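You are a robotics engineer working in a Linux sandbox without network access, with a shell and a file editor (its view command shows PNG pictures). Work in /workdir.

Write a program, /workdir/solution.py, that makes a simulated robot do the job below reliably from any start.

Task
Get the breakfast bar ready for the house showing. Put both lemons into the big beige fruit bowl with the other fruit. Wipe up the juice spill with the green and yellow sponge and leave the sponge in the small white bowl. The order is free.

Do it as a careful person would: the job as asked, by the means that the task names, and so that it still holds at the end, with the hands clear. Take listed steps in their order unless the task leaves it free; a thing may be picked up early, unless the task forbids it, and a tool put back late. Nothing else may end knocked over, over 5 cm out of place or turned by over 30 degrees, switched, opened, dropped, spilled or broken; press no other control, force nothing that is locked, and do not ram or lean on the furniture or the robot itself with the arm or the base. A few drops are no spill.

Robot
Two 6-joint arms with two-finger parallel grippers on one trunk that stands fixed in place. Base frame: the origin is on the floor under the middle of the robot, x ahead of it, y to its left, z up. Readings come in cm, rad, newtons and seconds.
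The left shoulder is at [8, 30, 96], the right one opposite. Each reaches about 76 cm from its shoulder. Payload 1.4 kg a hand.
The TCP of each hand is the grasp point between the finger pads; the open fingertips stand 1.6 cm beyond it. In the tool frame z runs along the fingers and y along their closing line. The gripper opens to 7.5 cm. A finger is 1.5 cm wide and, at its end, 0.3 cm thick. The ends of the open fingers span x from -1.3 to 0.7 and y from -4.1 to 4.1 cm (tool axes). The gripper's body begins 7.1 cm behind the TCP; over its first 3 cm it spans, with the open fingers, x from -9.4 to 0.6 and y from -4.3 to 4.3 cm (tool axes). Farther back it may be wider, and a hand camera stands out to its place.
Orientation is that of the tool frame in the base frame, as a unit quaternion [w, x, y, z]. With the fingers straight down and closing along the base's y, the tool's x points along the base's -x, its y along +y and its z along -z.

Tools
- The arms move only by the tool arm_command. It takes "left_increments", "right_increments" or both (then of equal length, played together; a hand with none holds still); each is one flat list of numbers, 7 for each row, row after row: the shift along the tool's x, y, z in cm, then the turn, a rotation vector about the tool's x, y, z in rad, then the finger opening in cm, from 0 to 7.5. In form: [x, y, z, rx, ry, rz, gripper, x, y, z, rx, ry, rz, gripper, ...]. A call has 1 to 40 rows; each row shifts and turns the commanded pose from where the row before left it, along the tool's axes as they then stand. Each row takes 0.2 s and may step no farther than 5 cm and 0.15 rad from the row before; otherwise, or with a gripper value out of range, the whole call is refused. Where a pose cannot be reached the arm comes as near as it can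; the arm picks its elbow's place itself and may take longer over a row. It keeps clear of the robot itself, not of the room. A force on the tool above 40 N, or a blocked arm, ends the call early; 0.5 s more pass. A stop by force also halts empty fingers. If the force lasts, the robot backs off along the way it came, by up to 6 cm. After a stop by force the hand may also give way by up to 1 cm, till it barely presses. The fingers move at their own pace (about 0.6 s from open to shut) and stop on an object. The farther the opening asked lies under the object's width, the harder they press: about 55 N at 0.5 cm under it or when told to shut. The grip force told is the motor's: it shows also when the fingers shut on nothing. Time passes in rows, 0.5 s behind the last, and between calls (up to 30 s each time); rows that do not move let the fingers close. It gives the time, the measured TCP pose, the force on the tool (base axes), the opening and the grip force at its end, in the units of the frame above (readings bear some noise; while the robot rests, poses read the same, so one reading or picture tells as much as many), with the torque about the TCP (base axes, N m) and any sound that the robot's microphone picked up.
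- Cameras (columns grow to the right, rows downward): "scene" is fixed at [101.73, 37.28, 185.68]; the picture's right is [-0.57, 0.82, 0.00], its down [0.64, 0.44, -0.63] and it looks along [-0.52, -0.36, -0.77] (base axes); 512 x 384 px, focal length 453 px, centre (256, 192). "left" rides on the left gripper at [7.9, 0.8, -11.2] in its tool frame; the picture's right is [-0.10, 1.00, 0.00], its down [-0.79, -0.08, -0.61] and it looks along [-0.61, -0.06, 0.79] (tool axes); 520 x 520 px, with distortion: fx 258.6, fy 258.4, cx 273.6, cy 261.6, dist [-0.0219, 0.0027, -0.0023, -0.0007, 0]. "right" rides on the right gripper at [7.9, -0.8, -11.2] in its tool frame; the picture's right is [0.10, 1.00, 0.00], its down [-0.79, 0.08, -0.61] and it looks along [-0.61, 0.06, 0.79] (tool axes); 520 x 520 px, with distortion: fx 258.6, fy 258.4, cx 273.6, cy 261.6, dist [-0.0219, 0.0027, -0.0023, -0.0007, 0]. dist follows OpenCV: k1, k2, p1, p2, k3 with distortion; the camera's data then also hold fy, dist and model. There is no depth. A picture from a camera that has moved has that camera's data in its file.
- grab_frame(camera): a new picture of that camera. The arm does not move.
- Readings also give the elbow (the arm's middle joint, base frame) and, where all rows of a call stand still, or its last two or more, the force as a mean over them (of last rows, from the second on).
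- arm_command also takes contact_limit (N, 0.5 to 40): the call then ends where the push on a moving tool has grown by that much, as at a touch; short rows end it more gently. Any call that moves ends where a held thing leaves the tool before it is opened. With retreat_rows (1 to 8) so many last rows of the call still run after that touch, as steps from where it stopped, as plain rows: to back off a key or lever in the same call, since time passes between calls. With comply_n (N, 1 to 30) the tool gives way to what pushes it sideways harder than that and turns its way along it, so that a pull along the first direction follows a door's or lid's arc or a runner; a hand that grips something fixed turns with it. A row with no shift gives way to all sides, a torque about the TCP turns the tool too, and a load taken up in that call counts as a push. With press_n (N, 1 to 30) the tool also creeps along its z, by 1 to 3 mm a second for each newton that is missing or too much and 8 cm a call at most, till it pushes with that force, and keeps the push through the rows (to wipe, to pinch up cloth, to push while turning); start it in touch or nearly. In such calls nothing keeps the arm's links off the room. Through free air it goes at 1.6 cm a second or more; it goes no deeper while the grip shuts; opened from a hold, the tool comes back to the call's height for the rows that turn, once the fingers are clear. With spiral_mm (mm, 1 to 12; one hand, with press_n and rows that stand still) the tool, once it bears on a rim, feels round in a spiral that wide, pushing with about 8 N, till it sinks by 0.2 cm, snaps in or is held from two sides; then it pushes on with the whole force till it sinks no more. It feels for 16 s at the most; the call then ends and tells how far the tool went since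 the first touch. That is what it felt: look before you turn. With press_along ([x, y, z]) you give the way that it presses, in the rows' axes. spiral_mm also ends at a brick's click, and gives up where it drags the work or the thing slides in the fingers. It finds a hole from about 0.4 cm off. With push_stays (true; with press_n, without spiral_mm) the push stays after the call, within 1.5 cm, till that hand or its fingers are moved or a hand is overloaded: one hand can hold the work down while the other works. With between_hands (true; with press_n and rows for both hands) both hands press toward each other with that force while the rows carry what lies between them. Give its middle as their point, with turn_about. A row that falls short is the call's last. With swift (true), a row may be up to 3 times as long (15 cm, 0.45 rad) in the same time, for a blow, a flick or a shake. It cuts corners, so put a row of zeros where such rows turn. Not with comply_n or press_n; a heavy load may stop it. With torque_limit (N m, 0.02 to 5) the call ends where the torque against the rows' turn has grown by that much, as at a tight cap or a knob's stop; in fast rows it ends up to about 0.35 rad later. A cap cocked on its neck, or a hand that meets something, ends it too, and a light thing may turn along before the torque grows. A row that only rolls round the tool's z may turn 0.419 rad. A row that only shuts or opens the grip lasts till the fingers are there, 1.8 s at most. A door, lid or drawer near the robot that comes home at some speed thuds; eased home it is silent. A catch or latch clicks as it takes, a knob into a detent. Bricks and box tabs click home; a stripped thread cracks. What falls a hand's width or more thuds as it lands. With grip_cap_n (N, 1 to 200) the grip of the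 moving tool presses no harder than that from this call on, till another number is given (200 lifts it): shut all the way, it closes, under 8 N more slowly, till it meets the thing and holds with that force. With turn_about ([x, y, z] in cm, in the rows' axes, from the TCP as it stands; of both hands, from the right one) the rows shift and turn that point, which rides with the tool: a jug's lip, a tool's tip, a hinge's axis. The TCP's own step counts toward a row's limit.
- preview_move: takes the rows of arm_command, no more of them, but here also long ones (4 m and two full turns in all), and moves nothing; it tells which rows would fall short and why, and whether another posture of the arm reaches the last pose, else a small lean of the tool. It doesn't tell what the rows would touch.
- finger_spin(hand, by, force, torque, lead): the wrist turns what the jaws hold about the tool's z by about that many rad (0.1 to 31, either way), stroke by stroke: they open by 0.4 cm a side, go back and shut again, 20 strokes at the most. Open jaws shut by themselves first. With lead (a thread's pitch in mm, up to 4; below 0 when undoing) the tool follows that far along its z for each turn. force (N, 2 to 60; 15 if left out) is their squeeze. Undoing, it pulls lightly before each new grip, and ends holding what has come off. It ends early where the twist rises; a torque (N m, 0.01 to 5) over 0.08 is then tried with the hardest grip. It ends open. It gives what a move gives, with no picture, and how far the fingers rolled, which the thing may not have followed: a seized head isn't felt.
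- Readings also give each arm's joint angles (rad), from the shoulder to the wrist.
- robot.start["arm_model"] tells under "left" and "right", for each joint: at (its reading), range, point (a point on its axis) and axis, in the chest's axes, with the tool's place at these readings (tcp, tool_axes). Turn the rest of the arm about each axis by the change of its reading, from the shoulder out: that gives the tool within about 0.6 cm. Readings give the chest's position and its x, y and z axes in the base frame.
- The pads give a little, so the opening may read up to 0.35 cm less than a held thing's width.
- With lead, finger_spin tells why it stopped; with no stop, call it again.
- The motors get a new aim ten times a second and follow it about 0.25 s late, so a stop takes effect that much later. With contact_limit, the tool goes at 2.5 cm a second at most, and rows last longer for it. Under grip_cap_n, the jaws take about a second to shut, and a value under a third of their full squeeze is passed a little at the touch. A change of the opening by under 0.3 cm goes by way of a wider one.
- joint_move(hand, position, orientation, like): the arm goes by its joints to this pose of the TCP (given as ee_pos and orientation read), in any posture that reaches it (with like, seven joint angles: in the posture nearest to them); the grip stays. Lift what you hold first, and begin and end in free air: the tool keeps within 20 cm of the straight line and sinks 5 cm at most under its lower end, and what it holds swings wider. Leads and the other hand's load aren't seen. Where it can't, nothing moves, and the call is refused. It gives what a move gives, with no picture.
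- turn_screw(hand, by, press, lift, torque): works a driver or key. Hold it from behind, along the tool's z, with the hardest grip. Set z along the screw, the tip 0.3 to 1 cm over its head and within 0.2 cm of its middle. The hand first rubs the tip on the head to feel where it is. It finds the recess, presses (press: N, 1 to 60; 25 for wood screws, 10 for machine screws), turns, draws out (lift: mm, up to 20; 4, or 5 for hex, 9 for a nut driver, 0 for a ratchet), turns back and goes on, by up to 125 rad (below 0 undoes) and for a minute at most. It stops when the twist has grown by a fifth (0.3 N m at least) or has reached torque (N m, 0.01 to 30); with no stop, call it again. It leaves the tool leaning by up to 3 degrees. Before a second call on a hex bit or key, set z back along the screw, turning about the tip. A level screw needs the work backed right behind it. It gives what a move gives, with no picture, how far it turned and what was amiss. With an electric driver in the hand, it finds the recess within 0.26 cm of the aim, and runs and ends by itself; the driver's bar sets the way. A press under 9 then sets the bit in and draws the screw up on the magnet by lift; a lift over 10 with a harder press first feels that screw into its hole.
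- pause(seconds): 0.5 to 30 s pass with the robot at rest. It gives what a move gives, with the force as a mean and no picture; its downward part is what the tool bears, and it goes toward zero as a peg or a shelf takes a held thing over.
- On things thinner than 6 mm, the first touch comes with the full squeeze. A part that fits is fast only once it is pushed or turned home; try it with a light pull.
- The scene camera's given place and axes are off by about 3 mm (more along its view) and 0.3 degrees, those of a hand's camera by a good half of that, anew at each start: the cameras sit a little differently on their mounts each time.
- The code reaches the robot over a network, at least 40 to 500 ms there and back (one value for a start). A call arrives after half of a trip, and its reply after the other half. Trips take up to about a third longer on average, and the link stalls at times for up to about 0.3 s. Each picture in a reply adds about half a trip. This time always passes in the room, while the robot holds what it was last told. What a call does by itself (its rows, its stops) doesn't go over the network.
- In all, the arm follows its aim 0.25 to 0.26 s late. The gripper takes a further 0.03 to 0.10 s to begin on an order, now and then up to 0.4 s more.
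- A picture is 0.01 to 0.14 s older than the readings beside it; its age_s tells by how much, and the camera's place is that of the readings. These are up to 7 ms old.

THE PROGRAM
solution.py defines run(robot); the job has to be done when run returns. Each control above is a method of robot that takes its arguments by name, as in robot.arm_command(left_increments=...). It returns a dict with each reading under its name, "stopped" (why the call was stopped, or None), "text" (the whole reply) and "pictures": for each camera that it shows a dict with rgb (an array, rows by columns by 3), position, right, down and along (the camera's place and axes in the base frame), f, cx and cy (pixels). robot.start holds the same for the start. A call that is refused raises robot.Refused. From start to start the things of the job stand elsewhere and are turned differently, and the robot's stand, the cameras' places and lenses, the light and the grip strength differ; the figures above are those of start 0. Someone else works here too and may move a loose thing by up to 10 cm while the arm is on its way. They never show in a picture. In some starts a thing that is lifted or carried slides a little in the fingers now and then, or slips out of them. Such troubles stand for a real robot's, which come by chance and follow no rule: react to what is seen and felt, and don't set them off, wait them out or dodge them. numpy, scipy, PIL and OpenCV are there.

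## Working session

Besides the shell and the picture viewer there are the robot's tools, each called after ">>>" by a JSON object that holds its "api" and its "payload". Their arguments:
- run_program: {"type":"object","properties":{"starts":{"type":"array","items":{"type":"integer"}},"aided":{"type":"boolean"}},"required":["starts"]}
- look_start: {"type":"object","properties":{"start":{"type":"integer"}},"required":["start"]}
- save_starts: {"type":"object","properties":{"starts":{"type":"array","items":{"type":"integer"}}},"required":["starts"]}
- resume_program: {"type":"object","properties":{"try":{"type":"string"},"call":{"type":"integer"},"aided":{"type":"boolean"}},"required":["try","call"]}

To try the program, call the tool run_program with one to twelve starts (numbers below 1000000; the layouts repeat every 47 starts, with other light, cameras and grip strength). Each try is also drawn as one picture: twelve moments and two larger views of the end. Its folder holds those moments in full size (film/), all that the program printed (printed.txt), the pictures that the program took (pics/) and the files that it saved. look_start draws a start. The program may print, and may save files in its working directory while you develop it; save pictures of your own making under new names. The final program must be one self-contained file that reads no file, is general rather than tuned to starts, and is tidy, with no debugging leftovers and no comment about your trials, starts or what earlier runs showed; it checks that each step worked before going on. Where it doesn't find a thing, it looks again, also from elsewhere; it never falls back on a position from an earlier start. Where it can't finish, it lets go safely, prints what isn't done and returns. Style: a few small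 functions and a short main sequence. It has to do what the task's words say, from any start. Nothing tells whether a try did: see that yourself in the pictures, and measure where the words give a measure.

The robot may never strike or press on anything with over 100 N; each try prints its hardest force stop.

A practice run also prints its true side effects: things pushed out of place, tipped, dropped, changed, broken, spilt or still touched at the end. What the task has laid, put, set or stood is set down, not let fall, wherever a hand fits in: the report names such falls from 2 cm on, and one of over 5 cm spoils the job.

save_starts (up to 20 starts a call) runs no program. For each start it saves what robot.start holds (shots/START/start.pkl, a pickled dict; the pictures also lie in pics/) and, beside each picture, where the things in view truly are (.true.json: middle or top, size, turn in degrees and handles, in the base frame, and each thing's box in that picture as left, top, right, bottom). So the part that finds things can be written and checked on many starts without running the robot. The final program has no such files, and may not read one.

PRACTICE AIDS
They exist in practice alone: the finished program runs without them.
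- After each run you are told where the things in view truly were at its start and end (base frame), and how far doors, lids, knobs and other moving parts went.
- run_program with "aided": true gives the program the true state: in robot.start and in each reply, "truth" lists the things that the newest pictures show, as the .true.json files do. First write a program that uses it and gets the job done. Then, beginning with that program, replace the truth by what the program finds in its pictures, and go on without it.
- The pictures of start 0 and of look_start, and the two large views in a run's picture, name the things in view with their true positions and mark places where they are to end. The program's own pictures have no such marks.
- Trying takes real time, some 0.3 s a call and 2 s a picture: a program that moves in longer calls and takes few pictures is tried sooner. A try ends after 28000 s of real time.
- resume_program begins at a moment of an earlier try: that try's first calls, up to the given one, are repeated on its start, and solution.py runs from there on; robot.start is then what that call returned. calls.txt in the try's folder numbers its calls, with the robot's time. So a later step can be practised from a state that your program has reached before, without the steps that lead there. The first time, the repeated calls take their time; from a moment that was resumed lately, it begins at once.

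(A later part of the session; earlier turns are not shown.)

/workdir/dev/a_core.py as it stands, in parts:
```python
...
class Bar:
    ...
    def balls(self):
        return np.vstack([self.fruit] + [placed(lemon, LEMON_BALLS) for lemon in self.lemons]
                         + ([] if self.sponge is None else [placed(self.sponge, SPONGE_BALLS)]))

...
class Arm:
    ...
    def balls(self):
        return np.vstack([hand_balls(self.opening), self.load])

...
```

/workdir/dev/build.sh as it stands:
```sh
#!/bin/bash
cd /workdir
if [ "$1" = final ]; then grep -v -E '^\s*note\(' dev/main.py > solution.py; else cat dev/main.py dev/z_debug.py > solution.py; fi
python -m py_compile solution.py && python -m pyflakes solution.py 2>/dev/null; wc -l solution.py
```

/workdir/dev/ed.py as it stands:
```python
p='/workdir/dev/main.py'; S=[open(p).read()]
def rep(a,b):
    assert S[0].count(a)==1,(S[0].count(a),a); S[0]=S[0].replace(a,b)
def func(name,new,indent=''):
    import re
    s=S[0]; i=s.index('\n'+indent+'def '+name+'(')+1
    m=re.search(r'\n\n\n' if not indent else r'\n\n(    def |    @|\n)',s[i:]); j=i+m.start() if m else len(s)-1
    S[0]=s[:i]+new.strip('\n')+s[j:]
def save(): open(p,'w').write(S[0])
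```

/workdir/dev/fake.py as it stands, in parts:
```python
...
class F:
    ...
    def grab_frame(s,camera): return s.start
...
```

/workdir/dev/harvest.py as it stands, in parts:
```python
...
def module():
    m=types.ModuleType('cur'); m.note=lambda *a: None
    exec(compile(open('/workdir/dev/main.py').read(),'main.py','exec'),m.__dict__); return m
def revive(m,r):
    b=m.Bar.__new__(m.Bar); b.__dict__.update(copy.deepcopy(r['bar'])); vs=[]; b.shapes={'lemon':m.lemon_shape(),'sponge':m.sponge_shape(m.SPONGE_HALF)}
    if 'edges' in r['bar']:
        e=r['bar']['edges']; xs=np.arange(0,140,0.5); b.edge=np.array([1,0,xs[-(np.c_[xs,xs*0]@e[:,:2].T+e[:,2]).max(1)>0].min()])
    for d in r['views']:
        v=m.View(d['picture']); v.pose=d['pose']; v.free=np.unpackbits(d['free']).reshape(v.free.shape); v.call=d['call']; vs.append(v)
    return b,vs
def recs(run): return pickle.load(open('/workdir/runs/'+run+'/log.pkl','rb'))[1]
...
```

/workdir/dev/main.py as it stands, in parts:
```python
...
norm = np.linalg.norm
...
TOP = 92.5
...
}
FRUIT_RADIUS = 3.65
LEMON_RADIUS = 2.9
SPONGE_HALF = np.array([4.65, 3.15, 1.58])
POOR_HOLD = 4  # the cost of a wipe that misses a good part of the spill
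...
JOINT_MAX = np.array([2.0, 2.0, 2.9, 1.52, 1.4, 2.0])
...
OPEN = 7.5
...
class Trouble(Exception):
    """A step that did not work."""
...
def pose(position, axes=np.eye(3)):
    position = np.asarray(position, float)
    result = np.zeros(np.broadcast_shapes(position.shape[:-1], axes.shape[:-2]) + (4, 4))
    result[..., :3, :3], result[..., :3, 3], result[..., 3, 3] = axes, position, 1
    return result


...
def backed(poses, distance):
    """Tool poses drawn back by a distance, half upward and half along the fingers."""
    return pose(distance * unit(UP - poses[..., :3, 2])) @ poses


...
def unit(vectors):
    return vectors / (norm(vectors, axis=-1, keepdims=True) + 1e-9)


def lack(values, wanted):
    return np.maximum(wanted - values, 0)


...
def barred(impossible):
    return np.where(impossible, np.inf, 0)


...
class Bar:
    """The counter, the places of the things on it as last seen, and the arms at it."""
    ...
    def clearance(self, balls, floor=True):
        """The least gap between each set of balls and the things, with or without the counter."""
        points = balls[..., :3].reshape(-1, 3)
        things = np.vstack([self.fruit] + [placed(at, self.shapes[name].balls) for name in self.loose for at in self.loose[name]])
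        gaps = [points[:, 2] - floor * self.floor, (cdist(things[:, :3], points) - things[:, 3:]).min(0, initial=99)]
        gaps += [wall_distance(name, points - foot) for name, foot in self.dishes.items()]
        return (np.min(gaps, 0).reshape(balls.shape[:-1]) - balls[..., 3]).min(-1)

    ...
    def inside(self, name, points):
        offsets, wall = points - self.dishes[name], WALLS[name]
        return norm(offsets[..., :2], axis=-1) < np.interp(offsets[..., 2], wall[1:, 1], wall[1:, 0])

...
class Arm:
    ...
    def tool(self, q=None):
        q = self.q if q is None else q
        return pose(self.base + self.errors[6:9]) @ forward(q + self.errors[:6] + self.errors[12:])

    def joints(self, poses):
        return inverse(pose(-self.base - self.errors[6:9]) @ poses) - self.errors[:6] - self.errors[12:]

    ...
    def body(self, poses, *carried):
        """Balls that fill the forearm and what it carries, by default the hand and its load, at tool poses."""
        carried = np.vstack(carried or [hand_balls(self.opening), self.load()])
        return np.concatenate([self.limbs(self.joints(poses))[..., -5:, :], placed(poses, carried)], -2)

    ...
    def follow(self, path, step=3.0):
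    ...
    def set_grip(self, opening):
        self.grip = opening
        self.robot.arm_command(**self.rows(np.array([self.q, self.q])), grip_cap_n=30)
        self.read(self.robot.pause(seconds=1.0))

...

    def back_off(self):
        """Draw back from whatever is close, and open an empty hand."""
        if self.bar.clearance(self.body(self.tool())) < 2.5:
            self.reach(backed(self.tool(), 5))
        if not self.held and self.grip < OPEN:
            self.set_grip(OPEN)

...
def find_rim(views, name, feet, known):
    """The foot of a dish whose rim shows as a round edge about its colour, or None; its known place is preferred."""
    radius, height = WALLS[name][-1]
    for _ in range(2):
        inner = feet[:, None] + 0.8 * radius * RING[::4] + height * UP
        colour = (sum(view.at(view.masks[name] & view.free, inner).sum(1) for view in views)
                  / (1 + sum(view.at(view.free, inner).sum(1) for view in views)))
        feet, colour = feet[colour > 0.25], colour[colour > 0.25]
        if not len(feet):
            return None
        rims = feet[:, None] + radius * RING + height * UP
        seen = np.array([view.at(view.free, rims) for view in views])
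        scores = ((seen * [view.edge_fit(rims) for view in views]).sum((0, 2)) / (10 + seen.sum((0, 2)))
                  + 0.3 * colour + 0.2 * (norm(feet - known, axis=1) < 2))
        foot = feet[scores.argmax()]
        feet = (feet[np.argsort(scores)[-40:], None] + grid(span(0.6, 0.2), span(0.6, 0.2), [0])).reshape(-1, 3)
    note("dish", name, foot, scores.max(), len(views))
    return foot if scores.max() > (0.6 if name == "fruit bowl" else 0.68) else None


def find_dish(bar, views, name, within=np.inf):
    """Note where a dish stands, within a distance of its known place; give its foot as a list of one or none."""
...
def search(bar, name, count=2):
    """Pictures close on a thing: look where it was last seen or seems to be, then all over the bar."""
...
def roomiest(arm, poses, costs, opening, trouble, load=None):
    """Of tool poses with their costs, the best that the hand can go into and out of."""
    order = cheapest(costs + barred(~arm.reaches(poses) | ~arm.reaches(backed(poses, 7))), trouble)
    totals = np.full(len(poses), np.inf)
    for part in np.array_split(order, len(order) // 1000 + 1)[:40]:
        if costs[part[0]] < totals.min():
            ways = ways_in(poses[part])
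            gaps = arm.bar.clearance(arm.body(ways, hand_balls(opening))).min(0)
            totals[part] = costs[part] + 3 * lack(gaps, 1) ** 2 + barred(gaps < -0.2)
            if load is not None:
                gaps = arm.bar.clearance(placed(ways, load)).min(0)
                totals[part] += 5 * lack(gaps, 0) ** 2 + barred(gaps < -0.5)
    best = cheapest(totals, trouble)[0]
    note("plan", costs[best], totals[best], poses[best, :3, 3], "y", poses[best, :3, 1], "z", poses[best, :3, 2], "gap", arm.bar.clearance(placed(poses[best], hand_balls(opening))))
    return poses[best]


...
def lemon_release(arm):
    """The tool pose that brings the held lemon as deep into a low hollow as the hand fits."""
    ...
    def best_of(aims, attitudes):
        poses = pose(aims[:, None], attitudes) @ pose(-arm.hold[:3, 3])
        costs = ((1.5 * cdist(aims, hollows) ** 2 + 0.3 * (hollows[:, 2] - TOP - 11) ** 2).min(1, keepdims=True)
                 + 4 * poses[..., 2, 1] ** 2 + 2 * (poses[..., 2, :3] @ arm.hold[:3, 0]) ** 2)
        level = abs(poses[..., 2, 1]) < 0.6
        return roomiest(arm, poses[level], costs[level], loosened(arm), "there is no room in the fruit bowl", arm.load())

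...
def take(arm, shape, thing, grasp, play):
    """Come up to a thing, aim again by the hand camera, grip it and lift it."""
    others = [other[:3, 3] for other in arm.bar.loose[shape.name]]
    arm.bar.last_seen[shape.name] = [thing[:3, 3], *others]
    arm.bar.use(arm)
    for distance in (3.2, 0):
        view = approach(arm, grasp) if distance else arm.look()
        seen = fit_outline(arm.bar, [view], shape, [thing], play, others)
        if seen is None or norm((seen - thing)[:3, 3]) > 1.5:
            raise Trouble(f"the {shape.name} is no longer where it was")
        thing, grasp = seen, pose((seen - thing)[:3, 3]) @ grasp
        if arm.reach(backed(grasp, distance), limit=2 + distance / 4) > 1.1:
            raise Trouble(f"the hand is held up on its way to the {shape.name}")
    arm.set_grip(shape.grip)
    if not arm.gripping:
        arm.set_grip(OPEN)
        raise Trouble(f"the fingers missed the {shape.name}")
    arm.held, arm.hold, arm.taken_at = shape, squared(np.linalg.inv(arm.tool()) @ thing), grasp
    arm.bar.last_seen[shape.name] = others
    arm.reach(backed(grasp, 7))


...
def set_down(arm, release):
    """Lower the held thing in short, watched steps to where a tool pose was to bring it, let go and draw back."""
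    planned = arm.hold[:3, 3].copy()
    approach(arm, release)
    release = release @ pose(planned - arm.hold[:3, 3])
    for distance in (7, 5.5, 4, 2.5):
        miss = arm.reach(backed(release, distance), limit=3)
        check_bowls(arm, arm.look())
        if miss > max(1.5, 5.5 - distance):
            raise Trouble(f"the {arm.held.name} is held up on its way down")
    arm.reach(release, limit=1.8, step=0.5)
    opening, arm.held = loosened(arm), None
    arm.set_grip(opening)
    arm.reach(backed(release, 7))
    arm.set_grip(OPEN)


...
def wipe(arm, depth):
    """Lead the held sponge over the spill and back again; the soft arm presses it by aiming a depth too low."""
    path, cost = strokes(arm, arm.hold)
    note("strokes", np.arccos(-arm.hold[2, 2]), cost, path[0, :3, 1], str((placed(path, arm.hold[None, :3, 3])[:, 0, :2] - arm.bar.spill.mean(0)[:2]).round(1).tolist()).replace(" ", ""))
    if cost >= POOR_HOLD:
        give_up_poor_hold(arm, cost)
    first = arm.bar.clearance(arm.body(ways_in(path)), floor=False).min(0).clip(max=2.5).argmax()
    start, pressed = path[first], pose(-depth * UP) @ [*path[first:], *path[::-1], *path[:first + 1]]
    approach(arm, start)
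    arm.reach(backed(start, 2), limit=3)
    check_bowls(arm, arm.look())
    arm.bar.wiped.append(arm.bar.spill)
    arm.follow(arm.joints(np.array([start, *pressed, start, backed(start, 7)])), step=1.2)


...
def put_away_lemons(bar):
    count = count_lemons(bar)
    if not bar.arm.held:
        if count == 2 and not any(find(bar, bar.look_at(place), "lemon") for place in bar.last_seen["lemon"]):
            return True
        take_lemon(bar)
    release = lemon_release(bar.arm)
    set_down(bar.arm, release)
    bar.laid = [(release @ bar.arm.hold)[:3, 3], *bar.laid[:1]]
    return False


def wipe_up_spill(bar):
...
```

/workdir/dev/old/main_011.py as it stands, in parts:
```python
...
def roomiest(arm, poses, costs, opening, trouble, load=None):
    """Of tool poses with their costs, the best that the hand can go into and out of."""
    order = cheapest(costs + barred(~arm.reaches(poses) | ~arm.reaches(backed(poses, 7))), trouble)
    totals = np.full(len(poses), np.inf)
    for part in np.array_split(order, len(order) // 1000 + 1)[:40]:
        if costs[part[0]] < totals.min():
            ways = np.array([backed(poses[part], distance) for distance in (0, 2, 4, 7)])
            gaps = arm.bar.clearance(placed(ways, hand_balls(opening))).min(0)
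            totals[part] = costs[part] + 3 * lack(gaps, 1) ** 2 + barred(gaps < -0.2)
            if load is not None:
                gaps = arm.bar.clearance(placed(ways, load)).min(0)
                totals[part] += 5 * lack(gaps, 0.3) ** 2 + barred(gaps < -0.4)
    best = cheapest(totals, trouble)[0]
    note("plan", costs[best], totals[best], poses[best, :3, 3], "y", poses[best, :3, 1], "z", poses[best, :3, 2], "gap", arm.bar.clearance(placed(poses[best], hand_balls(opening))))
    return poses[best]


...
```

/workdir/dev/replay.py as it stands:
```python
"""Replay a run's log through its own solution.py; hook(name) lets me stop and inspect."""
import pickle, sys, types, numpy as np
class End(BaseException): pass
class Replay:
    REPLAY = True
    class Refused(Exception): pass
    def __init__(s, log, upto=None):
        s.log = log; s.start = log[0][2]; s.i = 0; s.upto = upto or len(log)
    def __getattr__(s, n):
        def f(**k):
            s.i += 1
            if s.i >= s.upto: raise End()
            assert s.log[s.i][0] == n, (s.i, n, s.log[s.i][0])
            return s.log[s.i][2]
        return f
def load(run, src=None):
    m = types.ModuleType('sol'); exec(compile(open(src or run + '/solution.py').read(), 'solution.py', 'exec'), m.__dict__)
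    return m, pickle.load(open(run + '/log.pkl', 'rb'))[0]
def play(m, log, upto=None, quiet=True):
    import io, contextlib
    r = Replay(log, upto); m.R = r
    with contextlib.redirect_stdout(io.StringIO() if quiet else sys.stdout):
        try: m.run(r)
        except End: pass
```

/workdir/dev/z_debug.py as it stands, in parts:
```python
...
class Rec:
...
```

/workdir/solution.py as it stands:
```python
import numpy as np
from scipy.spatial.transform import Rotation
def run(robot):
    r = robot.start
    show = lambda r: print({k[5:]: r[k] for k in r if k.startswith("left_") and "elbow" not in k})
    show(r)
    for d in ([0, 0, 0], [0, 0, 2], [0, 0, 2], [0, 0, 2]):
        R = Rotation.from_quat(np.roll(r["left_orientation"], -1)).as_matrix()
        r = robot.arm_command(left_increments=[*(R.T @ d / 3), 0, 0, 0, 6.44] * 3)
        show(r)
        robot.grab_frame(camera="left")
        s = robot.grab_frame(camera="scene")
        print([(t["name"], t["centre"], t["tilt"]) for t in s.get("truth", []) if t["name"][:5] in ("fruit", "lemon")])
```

```bash
cd /workdir; cat > /tmp/e.py <<'E'
from ed import *
rep('''        """The least gap between each set of balls and the things, with or without the counter."""
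        points = balls[..., :3].reshape(-1, 3)
        things = np.vstack([self.fruit] + [placed''','''        """The least gap between each set of balls and the things, with or without the counter."""
        points, fruit = balls[..., :3].reshape(-1, 3), self.fruit - [0, 0, 0, FRUIT_GIVE]
        things = np.vstack([fruit] + [placed''')
rep('''FRUIT_RADIUS = 3.65
''','''FRUIT_RADIUS = 3.65
FRUIT_GIVE = 0.3  # how far the fruit in the bowl may be nudged
''')
func('reach','''
    def reach(self, goal, limit=3.5, step=1.0):
        """Go straight to a near pose, aim again while the soft joints miss it, and give the last miss.

        A hand that trails its aims by more than a limit in all is held up, and stops pushing.
        """
        q, lag = np.minimum(self.joints(goal), JOINT_MAX), 0
        for gain in (1, 0.8, 0.8):
            aim = self.q + gain * (q - self.q)
            self.follow([aim], step)
            lag += aim - self.q
            if self.distance(goal) < 0.15 + 0.05 * limit:
                break
            if self.distance(self.tool(self.q + lag)) > limit:
                self.follow([self.q - 0.7 * lag])
                break
        return self.distance(goal)
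''','    ')
rep('''    def joints(self, poses):
''','''    def distance(self, goal):
        return norm((goal - self.tool())[:3, 3])

    def joints(self, poses):
''')
func('back_off','''
    def draw_back(self, goal):
        """Go back to a near pose; in the fruit bowl first lift off the wall, easing inward while the hand is wedged."""
        for _ in range(4):
            point, lifted = self.tool()[:3, 3], self.tool(self.q - [0, 0.055, 0, 0, 0, 0])
            if "fruit bowl" not in self.bar.dishes or not self.bar.inside("fruit bowl", point) or self.reach(lifted) < 1.5:
                return self.reach(goal)
            inward = unit((self.bar.dishes["fruit bowl"] - point) * [1, 1, 0])
            self.follow([self.joints(pose(1.5 * inward) @ self.tool())], 1.0)
        raise Trouble("the hand is wedged in the fruit bowl")

    def back_off(self):
        """Draw back from whatever is close, and open an empty hand."""
        if self.bar.clearance(self.body(self.tool())) < 2.5:
            self.draw_back(backed(self.tool(), 5))
        if not self.held and self.grip < OPEN:
            self.set_grip(OPEN)
''','    ')
rep("    arm.reach(backed(release, 7))\n","    arm.draw_back(backed(release, 7))\n")
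rep("arm.reach(backed(release, distance), limit=3)","arm.reach(backed(release, distance))")
rep("arm.reach(backed(start, 2), limit=3)","arm.reach(backed(start, 2))")
rep("arm.reach(backed(grasp, distance), limit=2 + distance / 4)","arm.reach(backed(grasp, distance), limit=2.5)")
rep('''        costs = ((1.5 * cdist(aims, hollows) ** 2 + 0.3 * (hollows[:, 2] - TOP - 11) ** 2).min(1, keepdims=True)
                 + 4 * poses[..., 2, 1] ** 2 + 2 * (poses[..., 2, :3] @ arm.hold[:3, 0]) ** 2)
''','''        costs = ((0.26 * cdist(aims, hollows) ** 3 + 0.11 * (hollows[:, 2] - TOP - 11) ** 2).min(1, keepdims=True)
                 + 1.5 * poses[..., 2, 1] ** 2 + 0.75 * (poses[..., 2, :3] @ arm.hold[:3, 0]) ** 2)
''')
rep('''    release = lemon_release(bar.arm)
    set_down''','''    try:
        release = lemon_release(bar.arm)
    except Trouble:
        bar.fruit = bar.fruit[:0]  # a fruit that was misjudged must not block the next round too
        raise
    set_down''')
rep('''        foot = feet[scores.argmax()]
''','''        foot = np.average(feet, 0, lack(scores.max() - scores, 0.15) * (norm(feet - feet[scores.argmax()], axis=1) < 2.5))
''')
save()
E
cd dev; PYTHONPATH=. python /tmp/e.py; cd ..; cat dev/dishcheck.py | head -40
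python - <<'E'
import glob,re,numpy as np
G=[];H=[]
for f in sorted(glob.glob('/workdir/runs/0[345]*/printed.txt')):
    step='';k=0
    for l in open(f):
        if '=====' in l: step=l.split()[-1]
        m=re.search(r'plan .* gap (\S+)',l)
        if m and step=='wipe_up_spill': G.append((float(m[1]),f.split('/')[-2]))
        if m and step=='put_away_sponge': H.append(float(m[1]))
print(len(G),sorted(G)[:12]); print(np.percentile(H,[0,5,50]))
E
```

```text
import sys; sys.path.insert(0,'/workdir/dev')
from selfmask import *
from multiprocessing import Pool
def one(run):
    m=module(); sc=scenes(m,run); L=logs(run); out=[]; S=[]
    m.note=lambda *a: S.append(a[3])
    for r in recs(run):
        if r['fn']!='find_dish' or len(r['views'])>2 or r['bar']['call']<20: continue
        name=r['args'][0]; b,vs=revive(m,r); pic,arms=sc[vs[-1].call]
        v=vs[-1]=m.View(pic)
        for a in arms: v.blank_out(a.limbs(a.q)).blank_out(a.body(a.tool()))
        true=[x for x in recs_(run) if x['args'][0]==name and len(x['views'])>2][0]['result'][0]
        feet=m.bar_grid([0],1.0); d=m.norm(feet-true,axis=1); row=[]
        for sel in (d<1.5,(d>3.5)&(d<13)):
            S[:]=[0]; m.find_rim(vs,name,feet[sel],np.inf); row.append(S[-1])
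        rad,h=m.WALLS[name][-1]; rim=true+rad*m.RING+h*m.UP
        row+=[np.any([v.at(v.free,rim) for v in vs],0).mean(), v.at(v.free,rim).mean(), (v.at(v.free,rim)*~b.hides(v.eye,rim+0.3*m.UP)).mean()]
        out.append((run,r['bar']['call'],name,len(vs),*row))
    return out
import functools
@functools.lru_cache
def recs_(run): return [r for r in recs(run) if r['fn']=='find_dish']
if __name__=='__main__':
    runs=sorted(os.path.basename(p) for g in sys.argv[1:] for p in glob.glob('/workdir/runs/'+g+'*'))
    R=sum(Pool(4).map(one,runs),[]); pickle.dump(R,open('/tmp/dc.pkl','wb'))
    for name in ('small bowl','fruit bowl'):
        A=np.array([r[4:] for r in R if r[2]==name]); print(name,len(A),'true',np.percentile(A[:,0],[2,5,10,25,50,90]),'false',np.sort(A[:,1])[::-1][:10])
        for r in sorted([r for r in R if r[2]==name],key=lambda r:-r[5])[:6]: print('   ',r[:4],np.array(r[4:]))
120 [(0.21, '042_start283249'), (0.23, '036_start858804'), (0.42, '034_start961553'), (0.42, '041_start85285'), (0.45, '032_start161'), (0.45, '033_start188772'), (0.49, '032_start789533'), (0.54, '042_start283249'), (0.61, '033_start129640'), (0.65, '032_start868245'), (0.66, '035_start117514'), (0.66, '041_start734630')]
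[0.8  1.03 1.27]
```

```bash
cd /workdir; cat > /tmp/e.py <<'E'
from ed import *
rep("barred(gaps < -0.2)","barred(gaps < -0.4)")
save()
E
cd dev; PYTHONPATH=. python /tmp/e.py; cd ..; dev/build.sh; cat > dev/y_wedge.py <<'E'


def _run(robot):
    s = robot.grab_frame(camera="scene")
    robot.start = {**robot.start, **robot.pause(seconds=0.5), "pictures": s["pictures"], "chest position": [0, 0, 96.0]}
    bar = Bar(robot); arm = bar.arm = bar.arms[1]; bar.dishes["fruit bowl"] = np.array([67, 6.6, TOP]); bar.floor = TOP
    arm.grip = 6.44
    arm.draw_back(backed(arm.tool(), 7))
    s = robot.grab_frame(camera="scene")
    print([(t["name"], t["centre"], t["tilt"]) for t in s.get("truth", []) if t["name"][:5] in ("fruit", "lemon")])
def run(robot):
    r = G['r'] = Rec(robot); _run(r)
E
cat dev/y_wedge.py >> solution.py
```

```text
1272 solution.py
```

>>> {"api": "resume_program", "payload": {"try": "044_start32", "call": 146, "aided": true}}

```text
start 32: the program ran to its end; ended at 229 s after 15 calls; force stops 0; side effects: sponge was laid on the spill, not wiped over it; picture: runs/052_start32/film.png
truly, at the start (base frame, cm): lemon middle [55.2, 38.7, 96.2], turned 63.0 degrees; fruit bowl middle [67.0, 6.0, 100.5], turned 90.0 degrees; lemon middle [64.5, 36.8, 95.8], turned 140.0 degrees; sponge middle [52.4, -19.4, 94.1]; cereal bowl middle [50.7, -41.9, 95.9], turned 9.0 degrees; side plate middle [61.0, 36.0, 93.5], turned 90.0 degrees; orange middle [59.2, -0.5, 101.8], turned 22.0 degrees
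truly, at the end (base frame, cm): lemon middle [56.7, 13.5, 104.0], turned 46.0 degrees; fruit bowl middle [67.0, 6.0, 100.5], turned 90.0 degrees; lemon middle [55.0, 4.6, 103.0], turned 116.0 degrees; sponge middle [52.4, -19.4, 94.1]; cereal bowl middle [50.7, -41.9, 95.9], turned 9.0 degrees; orange middle [59.3, -0.7, 101.7], turned 22.0 degrees; apple middle [59.5, 8.8, 100.0], turned -153.0 degrees; orange middle [63.5, 3.4, 97.5], turned 132.0 degrees; orange middle [63.2, 15.2, 101.6], turned -50.0 degrees; orange middle [66.0, 10.4, 97.7], turned 88.0 degrees; apple middle [68.0, -1.9, 99.6], turned -101.0 degrees; orange middle [70.9, 4.4, 97.6], turned 167.0 degrees; apple middle [73.0, 11.3, 99.4], turned -49.0 degrees; side plate middle [61.0, 36.0, 93.5], turned 90.0 degrees
#1 grab_frame {'camera': 'scene'}
#2 pause t=214.0 o=6.44 g=0.0 o=7.5 g=0.1
#3 l n=3 t=216.3 [54.93, 4.2, 103.86] F[7.8, -4.0, -2.7] o=6.44 g=0.3 
    q [-0.44  0.6   0.97  0.79 -0.05  0.38] true [ 54.93   4.23 103.81] lag [ 0.43 -0.09 -2.81]
#4 l n=3 t=217.5 [54.85, 4.17, 103.96] F[10.1, -2.4, -5.8] o=6.44 g=0.9 
    q [-0.44  0.59  0.98  0.79 -0.06  0.38] true [ 54.88   4.18 104.01] lag [ 0.28 -0.11 -2.05]
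#5 l n=2 t=218.5 [54.88, 4.16, 103.77] F[1.3, 0.4, -2.1] o=6.44 g=0.2 
    q [-0.44  0.6   0.98  0.79 -0.06  0.38] true [ 54.88   4.18 103.75] lag [-0.32  0.06  3.15]
#6 l n=2 t=219.5 [54.92, 4.44, 103.52] F[-7.2, 3.3, -5.2] o=6.44 g=0.1 
    q [-0.43  0.64  0.89  0.87 -0.07  0.37] true [ 54.88   4.41 103.6 ] lag [-1.47 -0.07 -0.15]
#7 l n=3 t=220.7 [54.85, 4.47, 103.72] F[-2.2, -0.8, -9.0] o=6.44 g=0.5 
    q [-0.43  0.65  0.88  0.88 -0.07  0.37] true [ 54.85   4.43 103.68] lag [ 0.41 -0.19 -2.83]
#8 l n=3 t=221.9 [54.84, 4.47, 103.88] F[10.1, -4.5, -7.4] o=6.44 g=0.6 
    q [-0.43  0.63  0.91  0.86 -0.07  0.37] true [ 54.88   4.51 103.92] lag [ 0.35 -0.07 -2.03]
#9 l n=2 t=222.9 [54.9, 4.41, 103.77] F[9.8, -5.5, 1.5] o=6.44 g=0.6 
    q [-0.43  0.63  0.92  0.85 -0.08  0.37] true [ 54.9    4.43 103.8 ] lag [-0.35  0.02  3.3 ]
#10 l n=2 t=223.9 [56.03, 5.18, 106.03] F[-10.3, 4.1, -5.0] o=6.44 g=0.0 
    q [-0.41  0.67  0.76  0.93 -0.09  0.37] true [ 56.01   5.17 105.97] lag [-0.37  0.48  2.17]
#11 l n=4 t=225.2 [55.81, 5.26, 107.01] F[0.6, -1.0, -1.0] o=6.44 g=0.0 
    q [-0.41  0.66  0.76  0.93 -0.09  0.36] true [ 55.8    5.24 106.98] lag [ 0.37 -0.19 -1.93]
#12 l n=2 t=226.2 [55.39, 5.51, 108.99] F[-3.2, 0.7, -3.2] o=6.44 g=0.1 
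    q [-0.4   0.63  0.74  0.95 -0.09  0.36] true [ 55.4    5.49 108.96] lag [-0.11  0.11  0.43]
#13 l n=4 t=227.6 [53.0, 5.57, 110.19] F[-1.4, 1.4, -3.1] o=6.44 g=0.0 
    q [-0.43  0.59  0.72  1.04 -0.06  0.37] true [ 53.04   5.63 110.16] lag [ 0.41  0.21 -0.01]
#14 l n=1 t=228.4 [52.68, 5.28, 110.41] F[7.3, -3.6, 4.1] o=6.44 g=0.0 
    q [-0.44  0.58  0.73  1.04 -0.06  0.38] true [ 52.64   5.23 110.42] lag [-0.07 -0.22  0.26]
#15 grab_frame {'camera': 'scene'}
[('lemon', [56.7, 13.5, 104.0], 54), ('fruit bowl', [67.0, 6.0, 100.5], 0), ('lemon', [55.0, 4.6, 103.0], 112)]
```

```bash
cd /workdir; dev/build.sh; cat > /tmp/sb.py <<'E'
import sys; sys.path.insert(0,'/workdir/dev')
from harvest import *
import glob
m=module(); E={}
for f in sorted(glob.glob('/workdir/runs/0[45]*/log.pkl'))[-20:]:
    run=f.split('/')[-2]
    R=[r for r in recs(run) if r['fn']=='find_dish' and len(r['views'])>2 and r['args'][0]!='fruit bowl' and r['result']]
    for r in R[2:4]+R[-2:-1]:
        b,vs=revive(m,r); x=m.find_dish(b,vs,r['args'][0]); E.setdefault(r['args'][0],[]).append(m.norm(x[0]-r['result'][0]) if x else 99)
for k in E: print(k,np.sort(E[k]))
E
python /tmp/sb.py
```

```text
1272 solution.py
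plate [0.01 0.01 0.02 0.02 0.03 0.03 0.05 0.05 0.05 0.06 0.06 0.06 0.06 0.06 0.07 0.07 0.07 0.08 0.09 0.09 0.09 0.09 0.1  0.1  0.1  0.11 0.12 0.13 0.13 0.14 0.15 0.16 0.16]
small bowl [0.02 0.02 0.04 0.05 0.06 0.07 0.08 0.09 0.1  0.1  0.11 0.11 0.11 0.11 0.12 0.12 0.12 0.13 0.14 0.14 0.14 0.15 0.16 0.16 0.16 0.18 0.3 ]
```

>>> {"api": "run_program", "payload": {"starts": [32,33,34,195335,223974,413329,283249,858804,154772,260077,135088,2021]}}

```text
start 32: the program ran to its end; ended at 415 s after 263 calls; force stops 0; side effects: none; picture: runs/053_start32/film.png
truly, at the start (base frame, cm): lemon middle [55.2, 38.7, 96.2], turned 63.0 degrees; fruit bowl middle [67.0, 6.0, 100.5], turned 90.0 degrees; lemon middle [64.5, 36.8, 95.8], turned 140.0 degrees; sponge middle [52.4, -19.4, 94.1]; cereal bowl middle [50.7, -41.9, 95.9], turned 9.0 degrees; side plate middle [61.0, 36.0, 93.5], turned 90.0 degrees; orange middle [59.2, -0.5, 101.8], turned 22.0 degrees
truly, at the end (base frame, cm): lemon middle [56.7, 13.5, 104.0], turned 48.0 degrees; fruit bowl middle [67.0, 6.0, 100.5], turned 90.0 degrees; lemon middle [55.1, 4.8, 103.1], turned 102.0 degrees; sponge middle [50.6, -42.0, 96.5]; cereal bowl middle [50.7, -41.9, 95.9], turned 9.0 degrees; side plate middle [61.0, 36.0, 93.5], turned 90.0 degrees; orange middle [63.2, 15.3, 101.6], turned -50.0 degrees; apple middle [59.5, 8.8, 100.0], turned -153.0 degrees

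start 33: the program ran to its end; ended at 472 s after 271 calls; force stops 0; side effects: none; picture: runs/053_start33/film.png
truly, at the start (base frame, cm): lemon middle [55.2, 33.7, 96.2], turned 63.0 degrees; fruit bowl middle [67.0, 1.0, 100.5], turned 90.0 degrees; lemon middle [64.5, 31.8, 95.8], turned 140.0 degrees; sponge middle [53.0, -23.0, 94.1]; cereal bowl middle [52.3, -44.5, 95.9], turned 168.0 degrees; side plate middle [61.0, 31.0, 93.5], turned 90.0 degrees; orange middle [59.2, -5.5, 101.8], turned 22.0 degrees; orange middle [62.8, 10.1, 101.6], turned -53.0 degrees; apple middle [59.3, 3.7, 100.0], turned -152.0 degrees; orange middle [65.9, 5.4, 97.7], turned 90.0 degrees; orange middle [63.5, -1.5, 97.5], turned 132.0 degrees
truly, at the end (base frame, cm): lemon middle [56.5, 8.2, 104.5], turned 67.0 degrees; fruit bowl middle [67.0, 1.0, 100.5], turned 90.0 degrees; lemon middle [54.8, -0.3, 103.1], turned 129.0 degrees; sponge middle [52.5, -44.5, 96.5]; cereal bowl middle [52.3, -44.5, 95.9], turned 168.0 degrees; side plate middle [61.0, 31.0, 93.5], turned 90.0 degrees; orange middle [59.2, -5.6, 101.7], turned 21.0 degrees; orange middle [62.9, 10.1, 101.6], turned -52.0 degrees

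start 34: the program ran to its end; ended at 467 s after 257 calls; force stops 0; side effects: none; picture: runs/053_start34/film.png
truly, at the start (base frame, cm): lemon middle [55.2, 38.7, 96.2], turned 63.0 degrees; fruit bowl middle [67.0, 6.0, 100.5], turned 90.0 degrees; lemon middle [64.5, 36.8, 95.8], turned 140.0 degrees; sponge middle [55.1, -19.4, 94.1]; cereal bowl middle [50.4, -43.6, 95.9], turned -33.0 degrees; side plate middle [61.0, 36.0, 93.5], turned 90.0 degrees; orange middle [59.2, -0.5, 101.8], turned 22.0 degrees
truly, at the end (base frame, cm): lemon middle [56.7, 13.5, 104.5], turned 38.0 degrees; fruit bowl middle [67.0, 6.0, 100.5], turned 90.0 degrees; lemon middle [55.0, 4.6, 103.0], turned 126.0 degrees; sponge middle [50.4, -43.4, 96.5]; cereal bowl middle [50.4, -43.6, 95.9], turned -33.0 degrees; side plate middle [61.0, 36.0, 93.5], turned 90.0 degrees; orange middle [63.0, 15.2, 101.6], turned -50.0 degrees; apple middle [59.4, 8.8, 100.0], turned -153.0 degrees

start 195335: the program ran to its end; ended at 428 s after 262 calls; force stops 0; side effects: none; picture: runs/053_start195335/film.png
truly, at the start (base frame, cm): lemon middle [60.2, 33.7, 96.2], turned 63.0 degrees; fruit bowl middle [72.0, 1.0, 100.5], turned 90.0 degrees; lemon middle [69.5, 31.8, 95.8], turned 140.0 degrees; sponge middle [53.9, -23.4, 94.1]; cereal bowl middle [61.8, -46.7, 95.9], turned 113.0 degrees; orange middle [64.2, -5.5, 101.8], turned 22.0 degrees; orange middle [68.5, -1.5, 97.5], turned 132.0 degrees; side plate middle [66.0, 31.0, 93.5], turned 90.0 degrees; apple middle [72.9, -6.9, 99.6], turned -100.0 degrees; apple middle [64.3, 3.7, 100.0], turned -152.0 degrees
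truly, at the end (base frame, cm): lemon middle [61.7, 7.9, 104.6], turned 57.0 degrees; fruit bowl middle [72.0, 1.0, 100.5], turned 90.0 degrees; lemon middle [67.7, 13.9, 106.2], turned 111.0 degrees; sponge middle [62.1, -46.8, 96.6]; cereal bowl middle [61.8, -46.7, 95.9], turned 113.0 degrees; side plate middle [66.0, 31.0, 93.5], turned 90.0 degrees

start 223974: the program ran to its end; ended at 440 s after 266 calls; force stops 0; side effects: none; picture: runs/053_start223974/film.png
truly, at the start (base frame, cm): lemon middle [55.2, 28.7, 96.2], turned 63.0 degrees; fruit bowl middle [67.0, -4.0, 100.5], turned 90.0 degrees; lemon middle [64.5, 26.8, 95.8], turned 140.0 degrees; sponge middle [49.0, -29.7, 94.1]; cereal bowl middle [51.9, -48.5, 95.9], turned -135.0 degrees; side plate middle [61.0, 26.0, 93.5], turned 90.0 degrees; orange middle [59.2, -10.5, 101.8], turned 22.0 degrees; orange middle [63.5, -6.5, 97.5], turned 132.0 degrees; apple middle [59.3, -1.3, 100.0], turned -152.0 degrees; orange middle [62.8, 5.1, 101.6], turned -53.0 degrees; apple middle [67.9, -11.9, 99.6], turned -100.0 degrees
truly, at the end (base frame, cm): lemon middle [57.0, 3.3, 104.6], turned 68.0 degrees; fruit bowl middle [67.0, -4.0, 100.5], turned 90.0 degrees; lemon middle [55.3, -5.3, 103.1], turned 77.0 degrees; sponge middle [52.0, -48.7, 96.5]; cereal bowl middle [51.9, -48.5, 95.9], turned -135.0 degrees; side plate middle [61.0, 26.0, 93.5], turned 90.0 degrees; orange middle [59.2, -10.6, 101.8], turned 21.0 degrees

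start 413329: the program ran to its end; ended at 561 s after 275 calls; force stops 0; side effects: none; picture: runs/053_start413329/film.png
truly, at the start (base frame, cm): lemon middle [55.2, 28.7, 96.2], turned 63.0 degrees; fruit bowl middle [67.0, -4.0, 100.5], turned 90.0 degrees; lemon middle [64.5, 26.8, 95.8], turned 140.0 degrees; sponge middle [51.4, -32.9, 94.1]; cereal bowl middle [56.0, -54.3, 95.9], turned -5.0 degrees; side plate middle [61.0, 26.0, 93.5], turned 90.0 degrees; orange middle [59.2, -10.5, 101.8], turned 22.0 degrees; orange middle [63.5, -6.5, 97.5], turned 132.0 degrees; apple middle [59.3, -1.3, 100.0], turned -152.0 degrees; orange middle [62.8, 5.1, 101.6], turned -53.0 degrees; apple middle [67.9, -11.9, 99.6], turned -100.0 degrees
truly, at the end (base frame, cm): lemon middle [57.0, 3.0, 104.8], turned 67.0 degrees; fruit bowl middle [67.0, -4.0, 100.5], turned 90.0 degrees; lemon middle [63.4, 8.9, 106.3], turned 137.0 degrees; sponge middle [56.2, -54.3, 96.6]; cereal bowl middle [56.0, -54.3, 95.9], turned -5.0 degrees; side plate middle [61.0, 26.0, 93.5], turned 90.0 degrees; orange middle [59.2, -10.5, 101.8], turned 22.0 degrees

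start 283249: the program ran to its end; ended at 590 s after 351 calls; force stops 0; side effects: none; picture: runs/053_start283249/film.png
truly, at the start (base frame, cm): lemon middle [55.2, 43.7, 96.2], turned 63.0 degrees; fruit bowl middle [67.0, 11.0, 100.5], turned 90.0 degrees; lemon middle [64.5, 41.8, 95.8], turned 140.0 degrees; sponge middle [52.6, -16.7, 94.1]; cereal bowl middle [59.0, -36.7, 95.9], turned 77.0 degrees; side plate middle [61.0, 41.0, 93.5], turned 90.0 degrees
truly, at the end (base frame, cm): lemon middle [54.9, 9.5, 103.2], turned 54.0 degrees; fruit bowl middle [67.0, 11.0, 100.5], turned 90.0 degrees; lemon middle [57.0, 18.1, 104.7], turned 87.0 degrees; sponge middle [59.2, -36.8, 96.5]; cereal bowl middle [59.0, -36.7, 95.9], turned 77.0 degrees; side plate middle [61.0, 41.0, 93.5], turned 90.0 degrees; orange middle [62.9, 20.2, 101.6], turned -52.0 degrees; apple middle [59.4, 13.8, 100.0], turned -152.0 degrees; orange middle [66.0, 15.4, 97.7], turned 90.0 degrees; orange middle [59.2, 4.4, 101.8], turned 21.0 degrees

start 858804: the program ran to its end; ended at 532 s after 308 calls; force stops 0; side effects: none; picture: runs/053_start858804/film.png
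truly, at the start (base frame, cm): lemon middle [55.2, 33.7, 96.2], turned 63.0 degrees; fruit bowl middle [67.0, 1.0, 100.5], turned 90.0 degrees; lemon middle [64.5, 31.8, 95.8], turned 140.0 degrees; sponge middle [53.0, -23.0, 94.1]; cereal bowl middle [50.8, -35.9, 95.9], turned 97.0 degrees; side plate middle [61.0, 31.0, 93.5], turned 90.0 degrees; orange middle [59.2, -5.5, 101.8], turned 22.0 degrees; orange middle [62.8, 10.1, 101.6], turned -53.0 degrees; apple middle [59.3, 3.7, 100.0], turned -152.0 degrees; orange middle [65.9, 5.4, 97.7], turned 90.0 degrees; orange middle [63.5, -1.5, 97.5], turned 132.0 degrees
truly, at the end (base frame, cm): lemon middle [54.9, -0.6, 103.3], turned 27.0 degrees; fruit bowl middle [67.0, 1.0, 100.5], turned 90.0 degrees; lemon middle [55.1, -5.3, 106.8], turned 46.0 degrees; sponge middle [50.8, -35.8, 96.5]; cereal bowl middle [50.8, -35.9, 95.9], turned 97.0 degrees; side plate middle [61.0, 31.0, 93.5], turned 90.0 degrees; orange middle [62.8, 10.1, 101.6], turned -53.0 degrees; orange middle [59.3, -5.7, 101.7], turned 21.0 degrees

start 154772: the program ran to its end; ended at 437 s after 259 calls; force stops 0; side effects: none; picture: runs/053_start154772/film.png
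truly, at the start (base frame, cm): lemon middle [55.2, 33.7, 96.2], turned 63.0 degrees; fruit bowl middle [67.0, 1.0, 100.5], turned 90.0 degrees; lemon middle [64.5, 31.8, 95.8], turned 140.0 degrees; sponge middle [55.9, -25.3, 94.1]; cereal bowl middle [57.1, -43.1, 95.9], turned 53.0 degrees; side plate middle [61.0, 31.0, 93.5], turned 90.0 degrees; orange middle [59.2, -5.5, 101.8], turned 22.0 degrees; orange middle [63.5, -1.5, 97.5], turned 132.0 degrees
truly, at the end (base frame, cm): lemon middle [56.6, 8.3, 104.5], turned 44.0 degrees; fruit bowl middle [67.0, 1.0, 100.5], turned 90.0 degrees; lemon middle [63.3, 13.8, 106.4], turned 93.0 degrees; sponge middle [57.2, -43.1, 96.5]; cereal bowl middle [57.1, -43.1, 95.9], turned 53.0 degrees; side plate middle [61.0, 31.0, 93.5], turned 90.0 degrees; orange middle [62.9, 10.1, 101.6], turned -52.0 degrees; orange middle [59.1, -5.5, 101.8], turned 22.0 degrees; apple middle [59.3, 3.8, 100.0], turned -152.0 degrees

start 260077: the program ran to its end; ended at 420 s after 253 calls; force stops 0; side effects: none; picture: runs/053_start260077/film.png
truly, at the start (base frame, cm): lemon middle [45.2, 33.7, 96.2], turned 63.0 degrees; fruit bowl middle [57.0, 1.0, 100.5], turned 90.0 degrees; lemon middle [54.5, 31.8, 95.8], turned 140.0 degrees; sponge middle [38.1, -24.1, 94.1]; cereal bowl middle [59.7, -40.9, 95.9], turned 82.0 degrees; side plate middle [51.0, 31.0, 93.5], turned 90.0 degrees
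truly, at the end (base frame, cm): lemon middle [46.6, 8.6, 104.1], turned 22.0 degrees; fruit bowl middle [57.0, 1.0, 100.5], turned 90.0 degrees; lemon middle [44.8, -0.6, 103.1], turned 131.0 degrees; sponge middle [60.1, -40.9, 96.6]; cereal bowl middle [59.8, -40.9, 95.9], turned 82.0 degrees; side plate middle [51.0, 31.0, 93.5], turned 90.0 degrees; orange middle [53.1, 10.2, 101.6], turned -50.0 degrees; orange middle [49.2, -5.6, 101.8], turned 22.0 degrees; apple middle [49.4, 3.8, 100.0], turned -153.0 degrees; apple middle [57.9, -6.9, 99.6], turned -101.0 degrees; orange middle [56.0, 5.4, 97.7], turned 89.0 degrees; orange middle [53.5, -1.5, 97.5], turned 132.0 degrees

start 135088: the program ran to its end; ended at 427 s after 255 calls; force stops 0; side effects: none; picture: runs/053_start135088/film.png
truly, at the start (base frame, cm): lemon middle [45.2, 53.7, 96.2], turned 63.0 degrees; fruit bowl middle [57.0, 21.0, 100.5], turned 90.0 degrees; lemon middle [54.5, 51.8, 95.8], turned 140.0 degrees; sponge middle [45.2, -6.9, 94.1]; cereal bowl middle [53.8, -30.0, 95.9], turned 133.0 degrees; side plate middle [51.0, 51.0, 93.5], turned 90.0 degrees; orange middle [52.8, 30.1, 101.6], turned -53.0 degrees; apple middle [49.3, 23.7, 100.0], turned -152.0 degrees; orange middle [55.9, 25.4, 97.7], turned 90.0 degrees
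truly, at the end (base frame, cm): lemon middle [56.6, 21.2, 102.5], turned 59.0 degrees; fruit bowl middle [57.0, 21.0, 100.5], turned 90.0 degrees; lemon middle [46.8, 28.6, 104.4], turned 81.0 degrees; sponge middle [53.8, -30.3, 96.5]; cereal bowl middle [53.8, -30.0, 95.9], turned 133.0 degrees; apple middle [49.4, 23.8, 100.0], turned -152.0 degrees; orange middle [53.0, 30.2, 101.6], turned -52.0 degrees; orange middle [49.1, 14.5, 101.8], turned 22.0 degrees; orange middle [56.0, 25.4, 97.7], turned 90.0 degrees; side plate middle [51.0, 51.0, 93.5], turned 90.0 degrees; orange middle [53.5, 18.5, 97.5], turned 132.0 degrees; apple middle [63.0, 26.3, 99.4], turned -50.0 degrees; orange middle [60.8, 19.4, 97.6], turned 167.0 degrees; apple middle [57.9, 13.1, 99.6], turned -100.0 degrees

start 2021: the program ran to its end; ended at 432 s after 266 calls; force stops 0; side effects: none; picture: runs/053_start2021/film.png
truly, at the start (base frame, cm): lemon middle [55.2, 33.7, 96.2], turned 63.0 degrees; fruit bowl middle [67.0, 1.0, 100.5], turned 90.0 degrees; lemon middle [64.5, 31.8, 95.8], turned 140.0 degrees; sponge middle [48.1, -26.6, 94.1]; cereal bowl middle [54.6, -41.9, 95.9], turned -106.0 degrees; side plate middle [61.0, 31.0, 93.5], turned 90.0 degrees; orange middle [59.2, -5.5, 101.8], turned 22.0 degrees; orange middle [62.8, 10.1, 101.6], turned -53.0 degrees; apple middle [59.3, 3.7, 100.0], turned -152.0 degrees; orange middle [65.9, 5.4, 97.7], turned 90.0 degrees; orange middle [63.5, -1.5, 97.5], turned 132.0 degrees
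truly, at the end (base frame, cm): lemon middle [56.6, 8.0, 104.7], turned 68.0 degrees; fruit bowl middle [67.0, 1.0, 100.5], turned 90.0 degrees; lemon middle [61.0, 13.3, 106.8], turned 115.0 degrees; sponge middle [54.7, -41.9, 96.5]; cereal bowl middle [54.6, -41.9, 95.9], turned -106.0 degrees; side plate middle [61.0, 31.0, 93.5], turned 90.0 degrees; orange middle [59.2, -5.5, 101.8], turned 21.0 degrees; orange middle [62.9, 10.1, 101.6], turned -52.0 degrees
```

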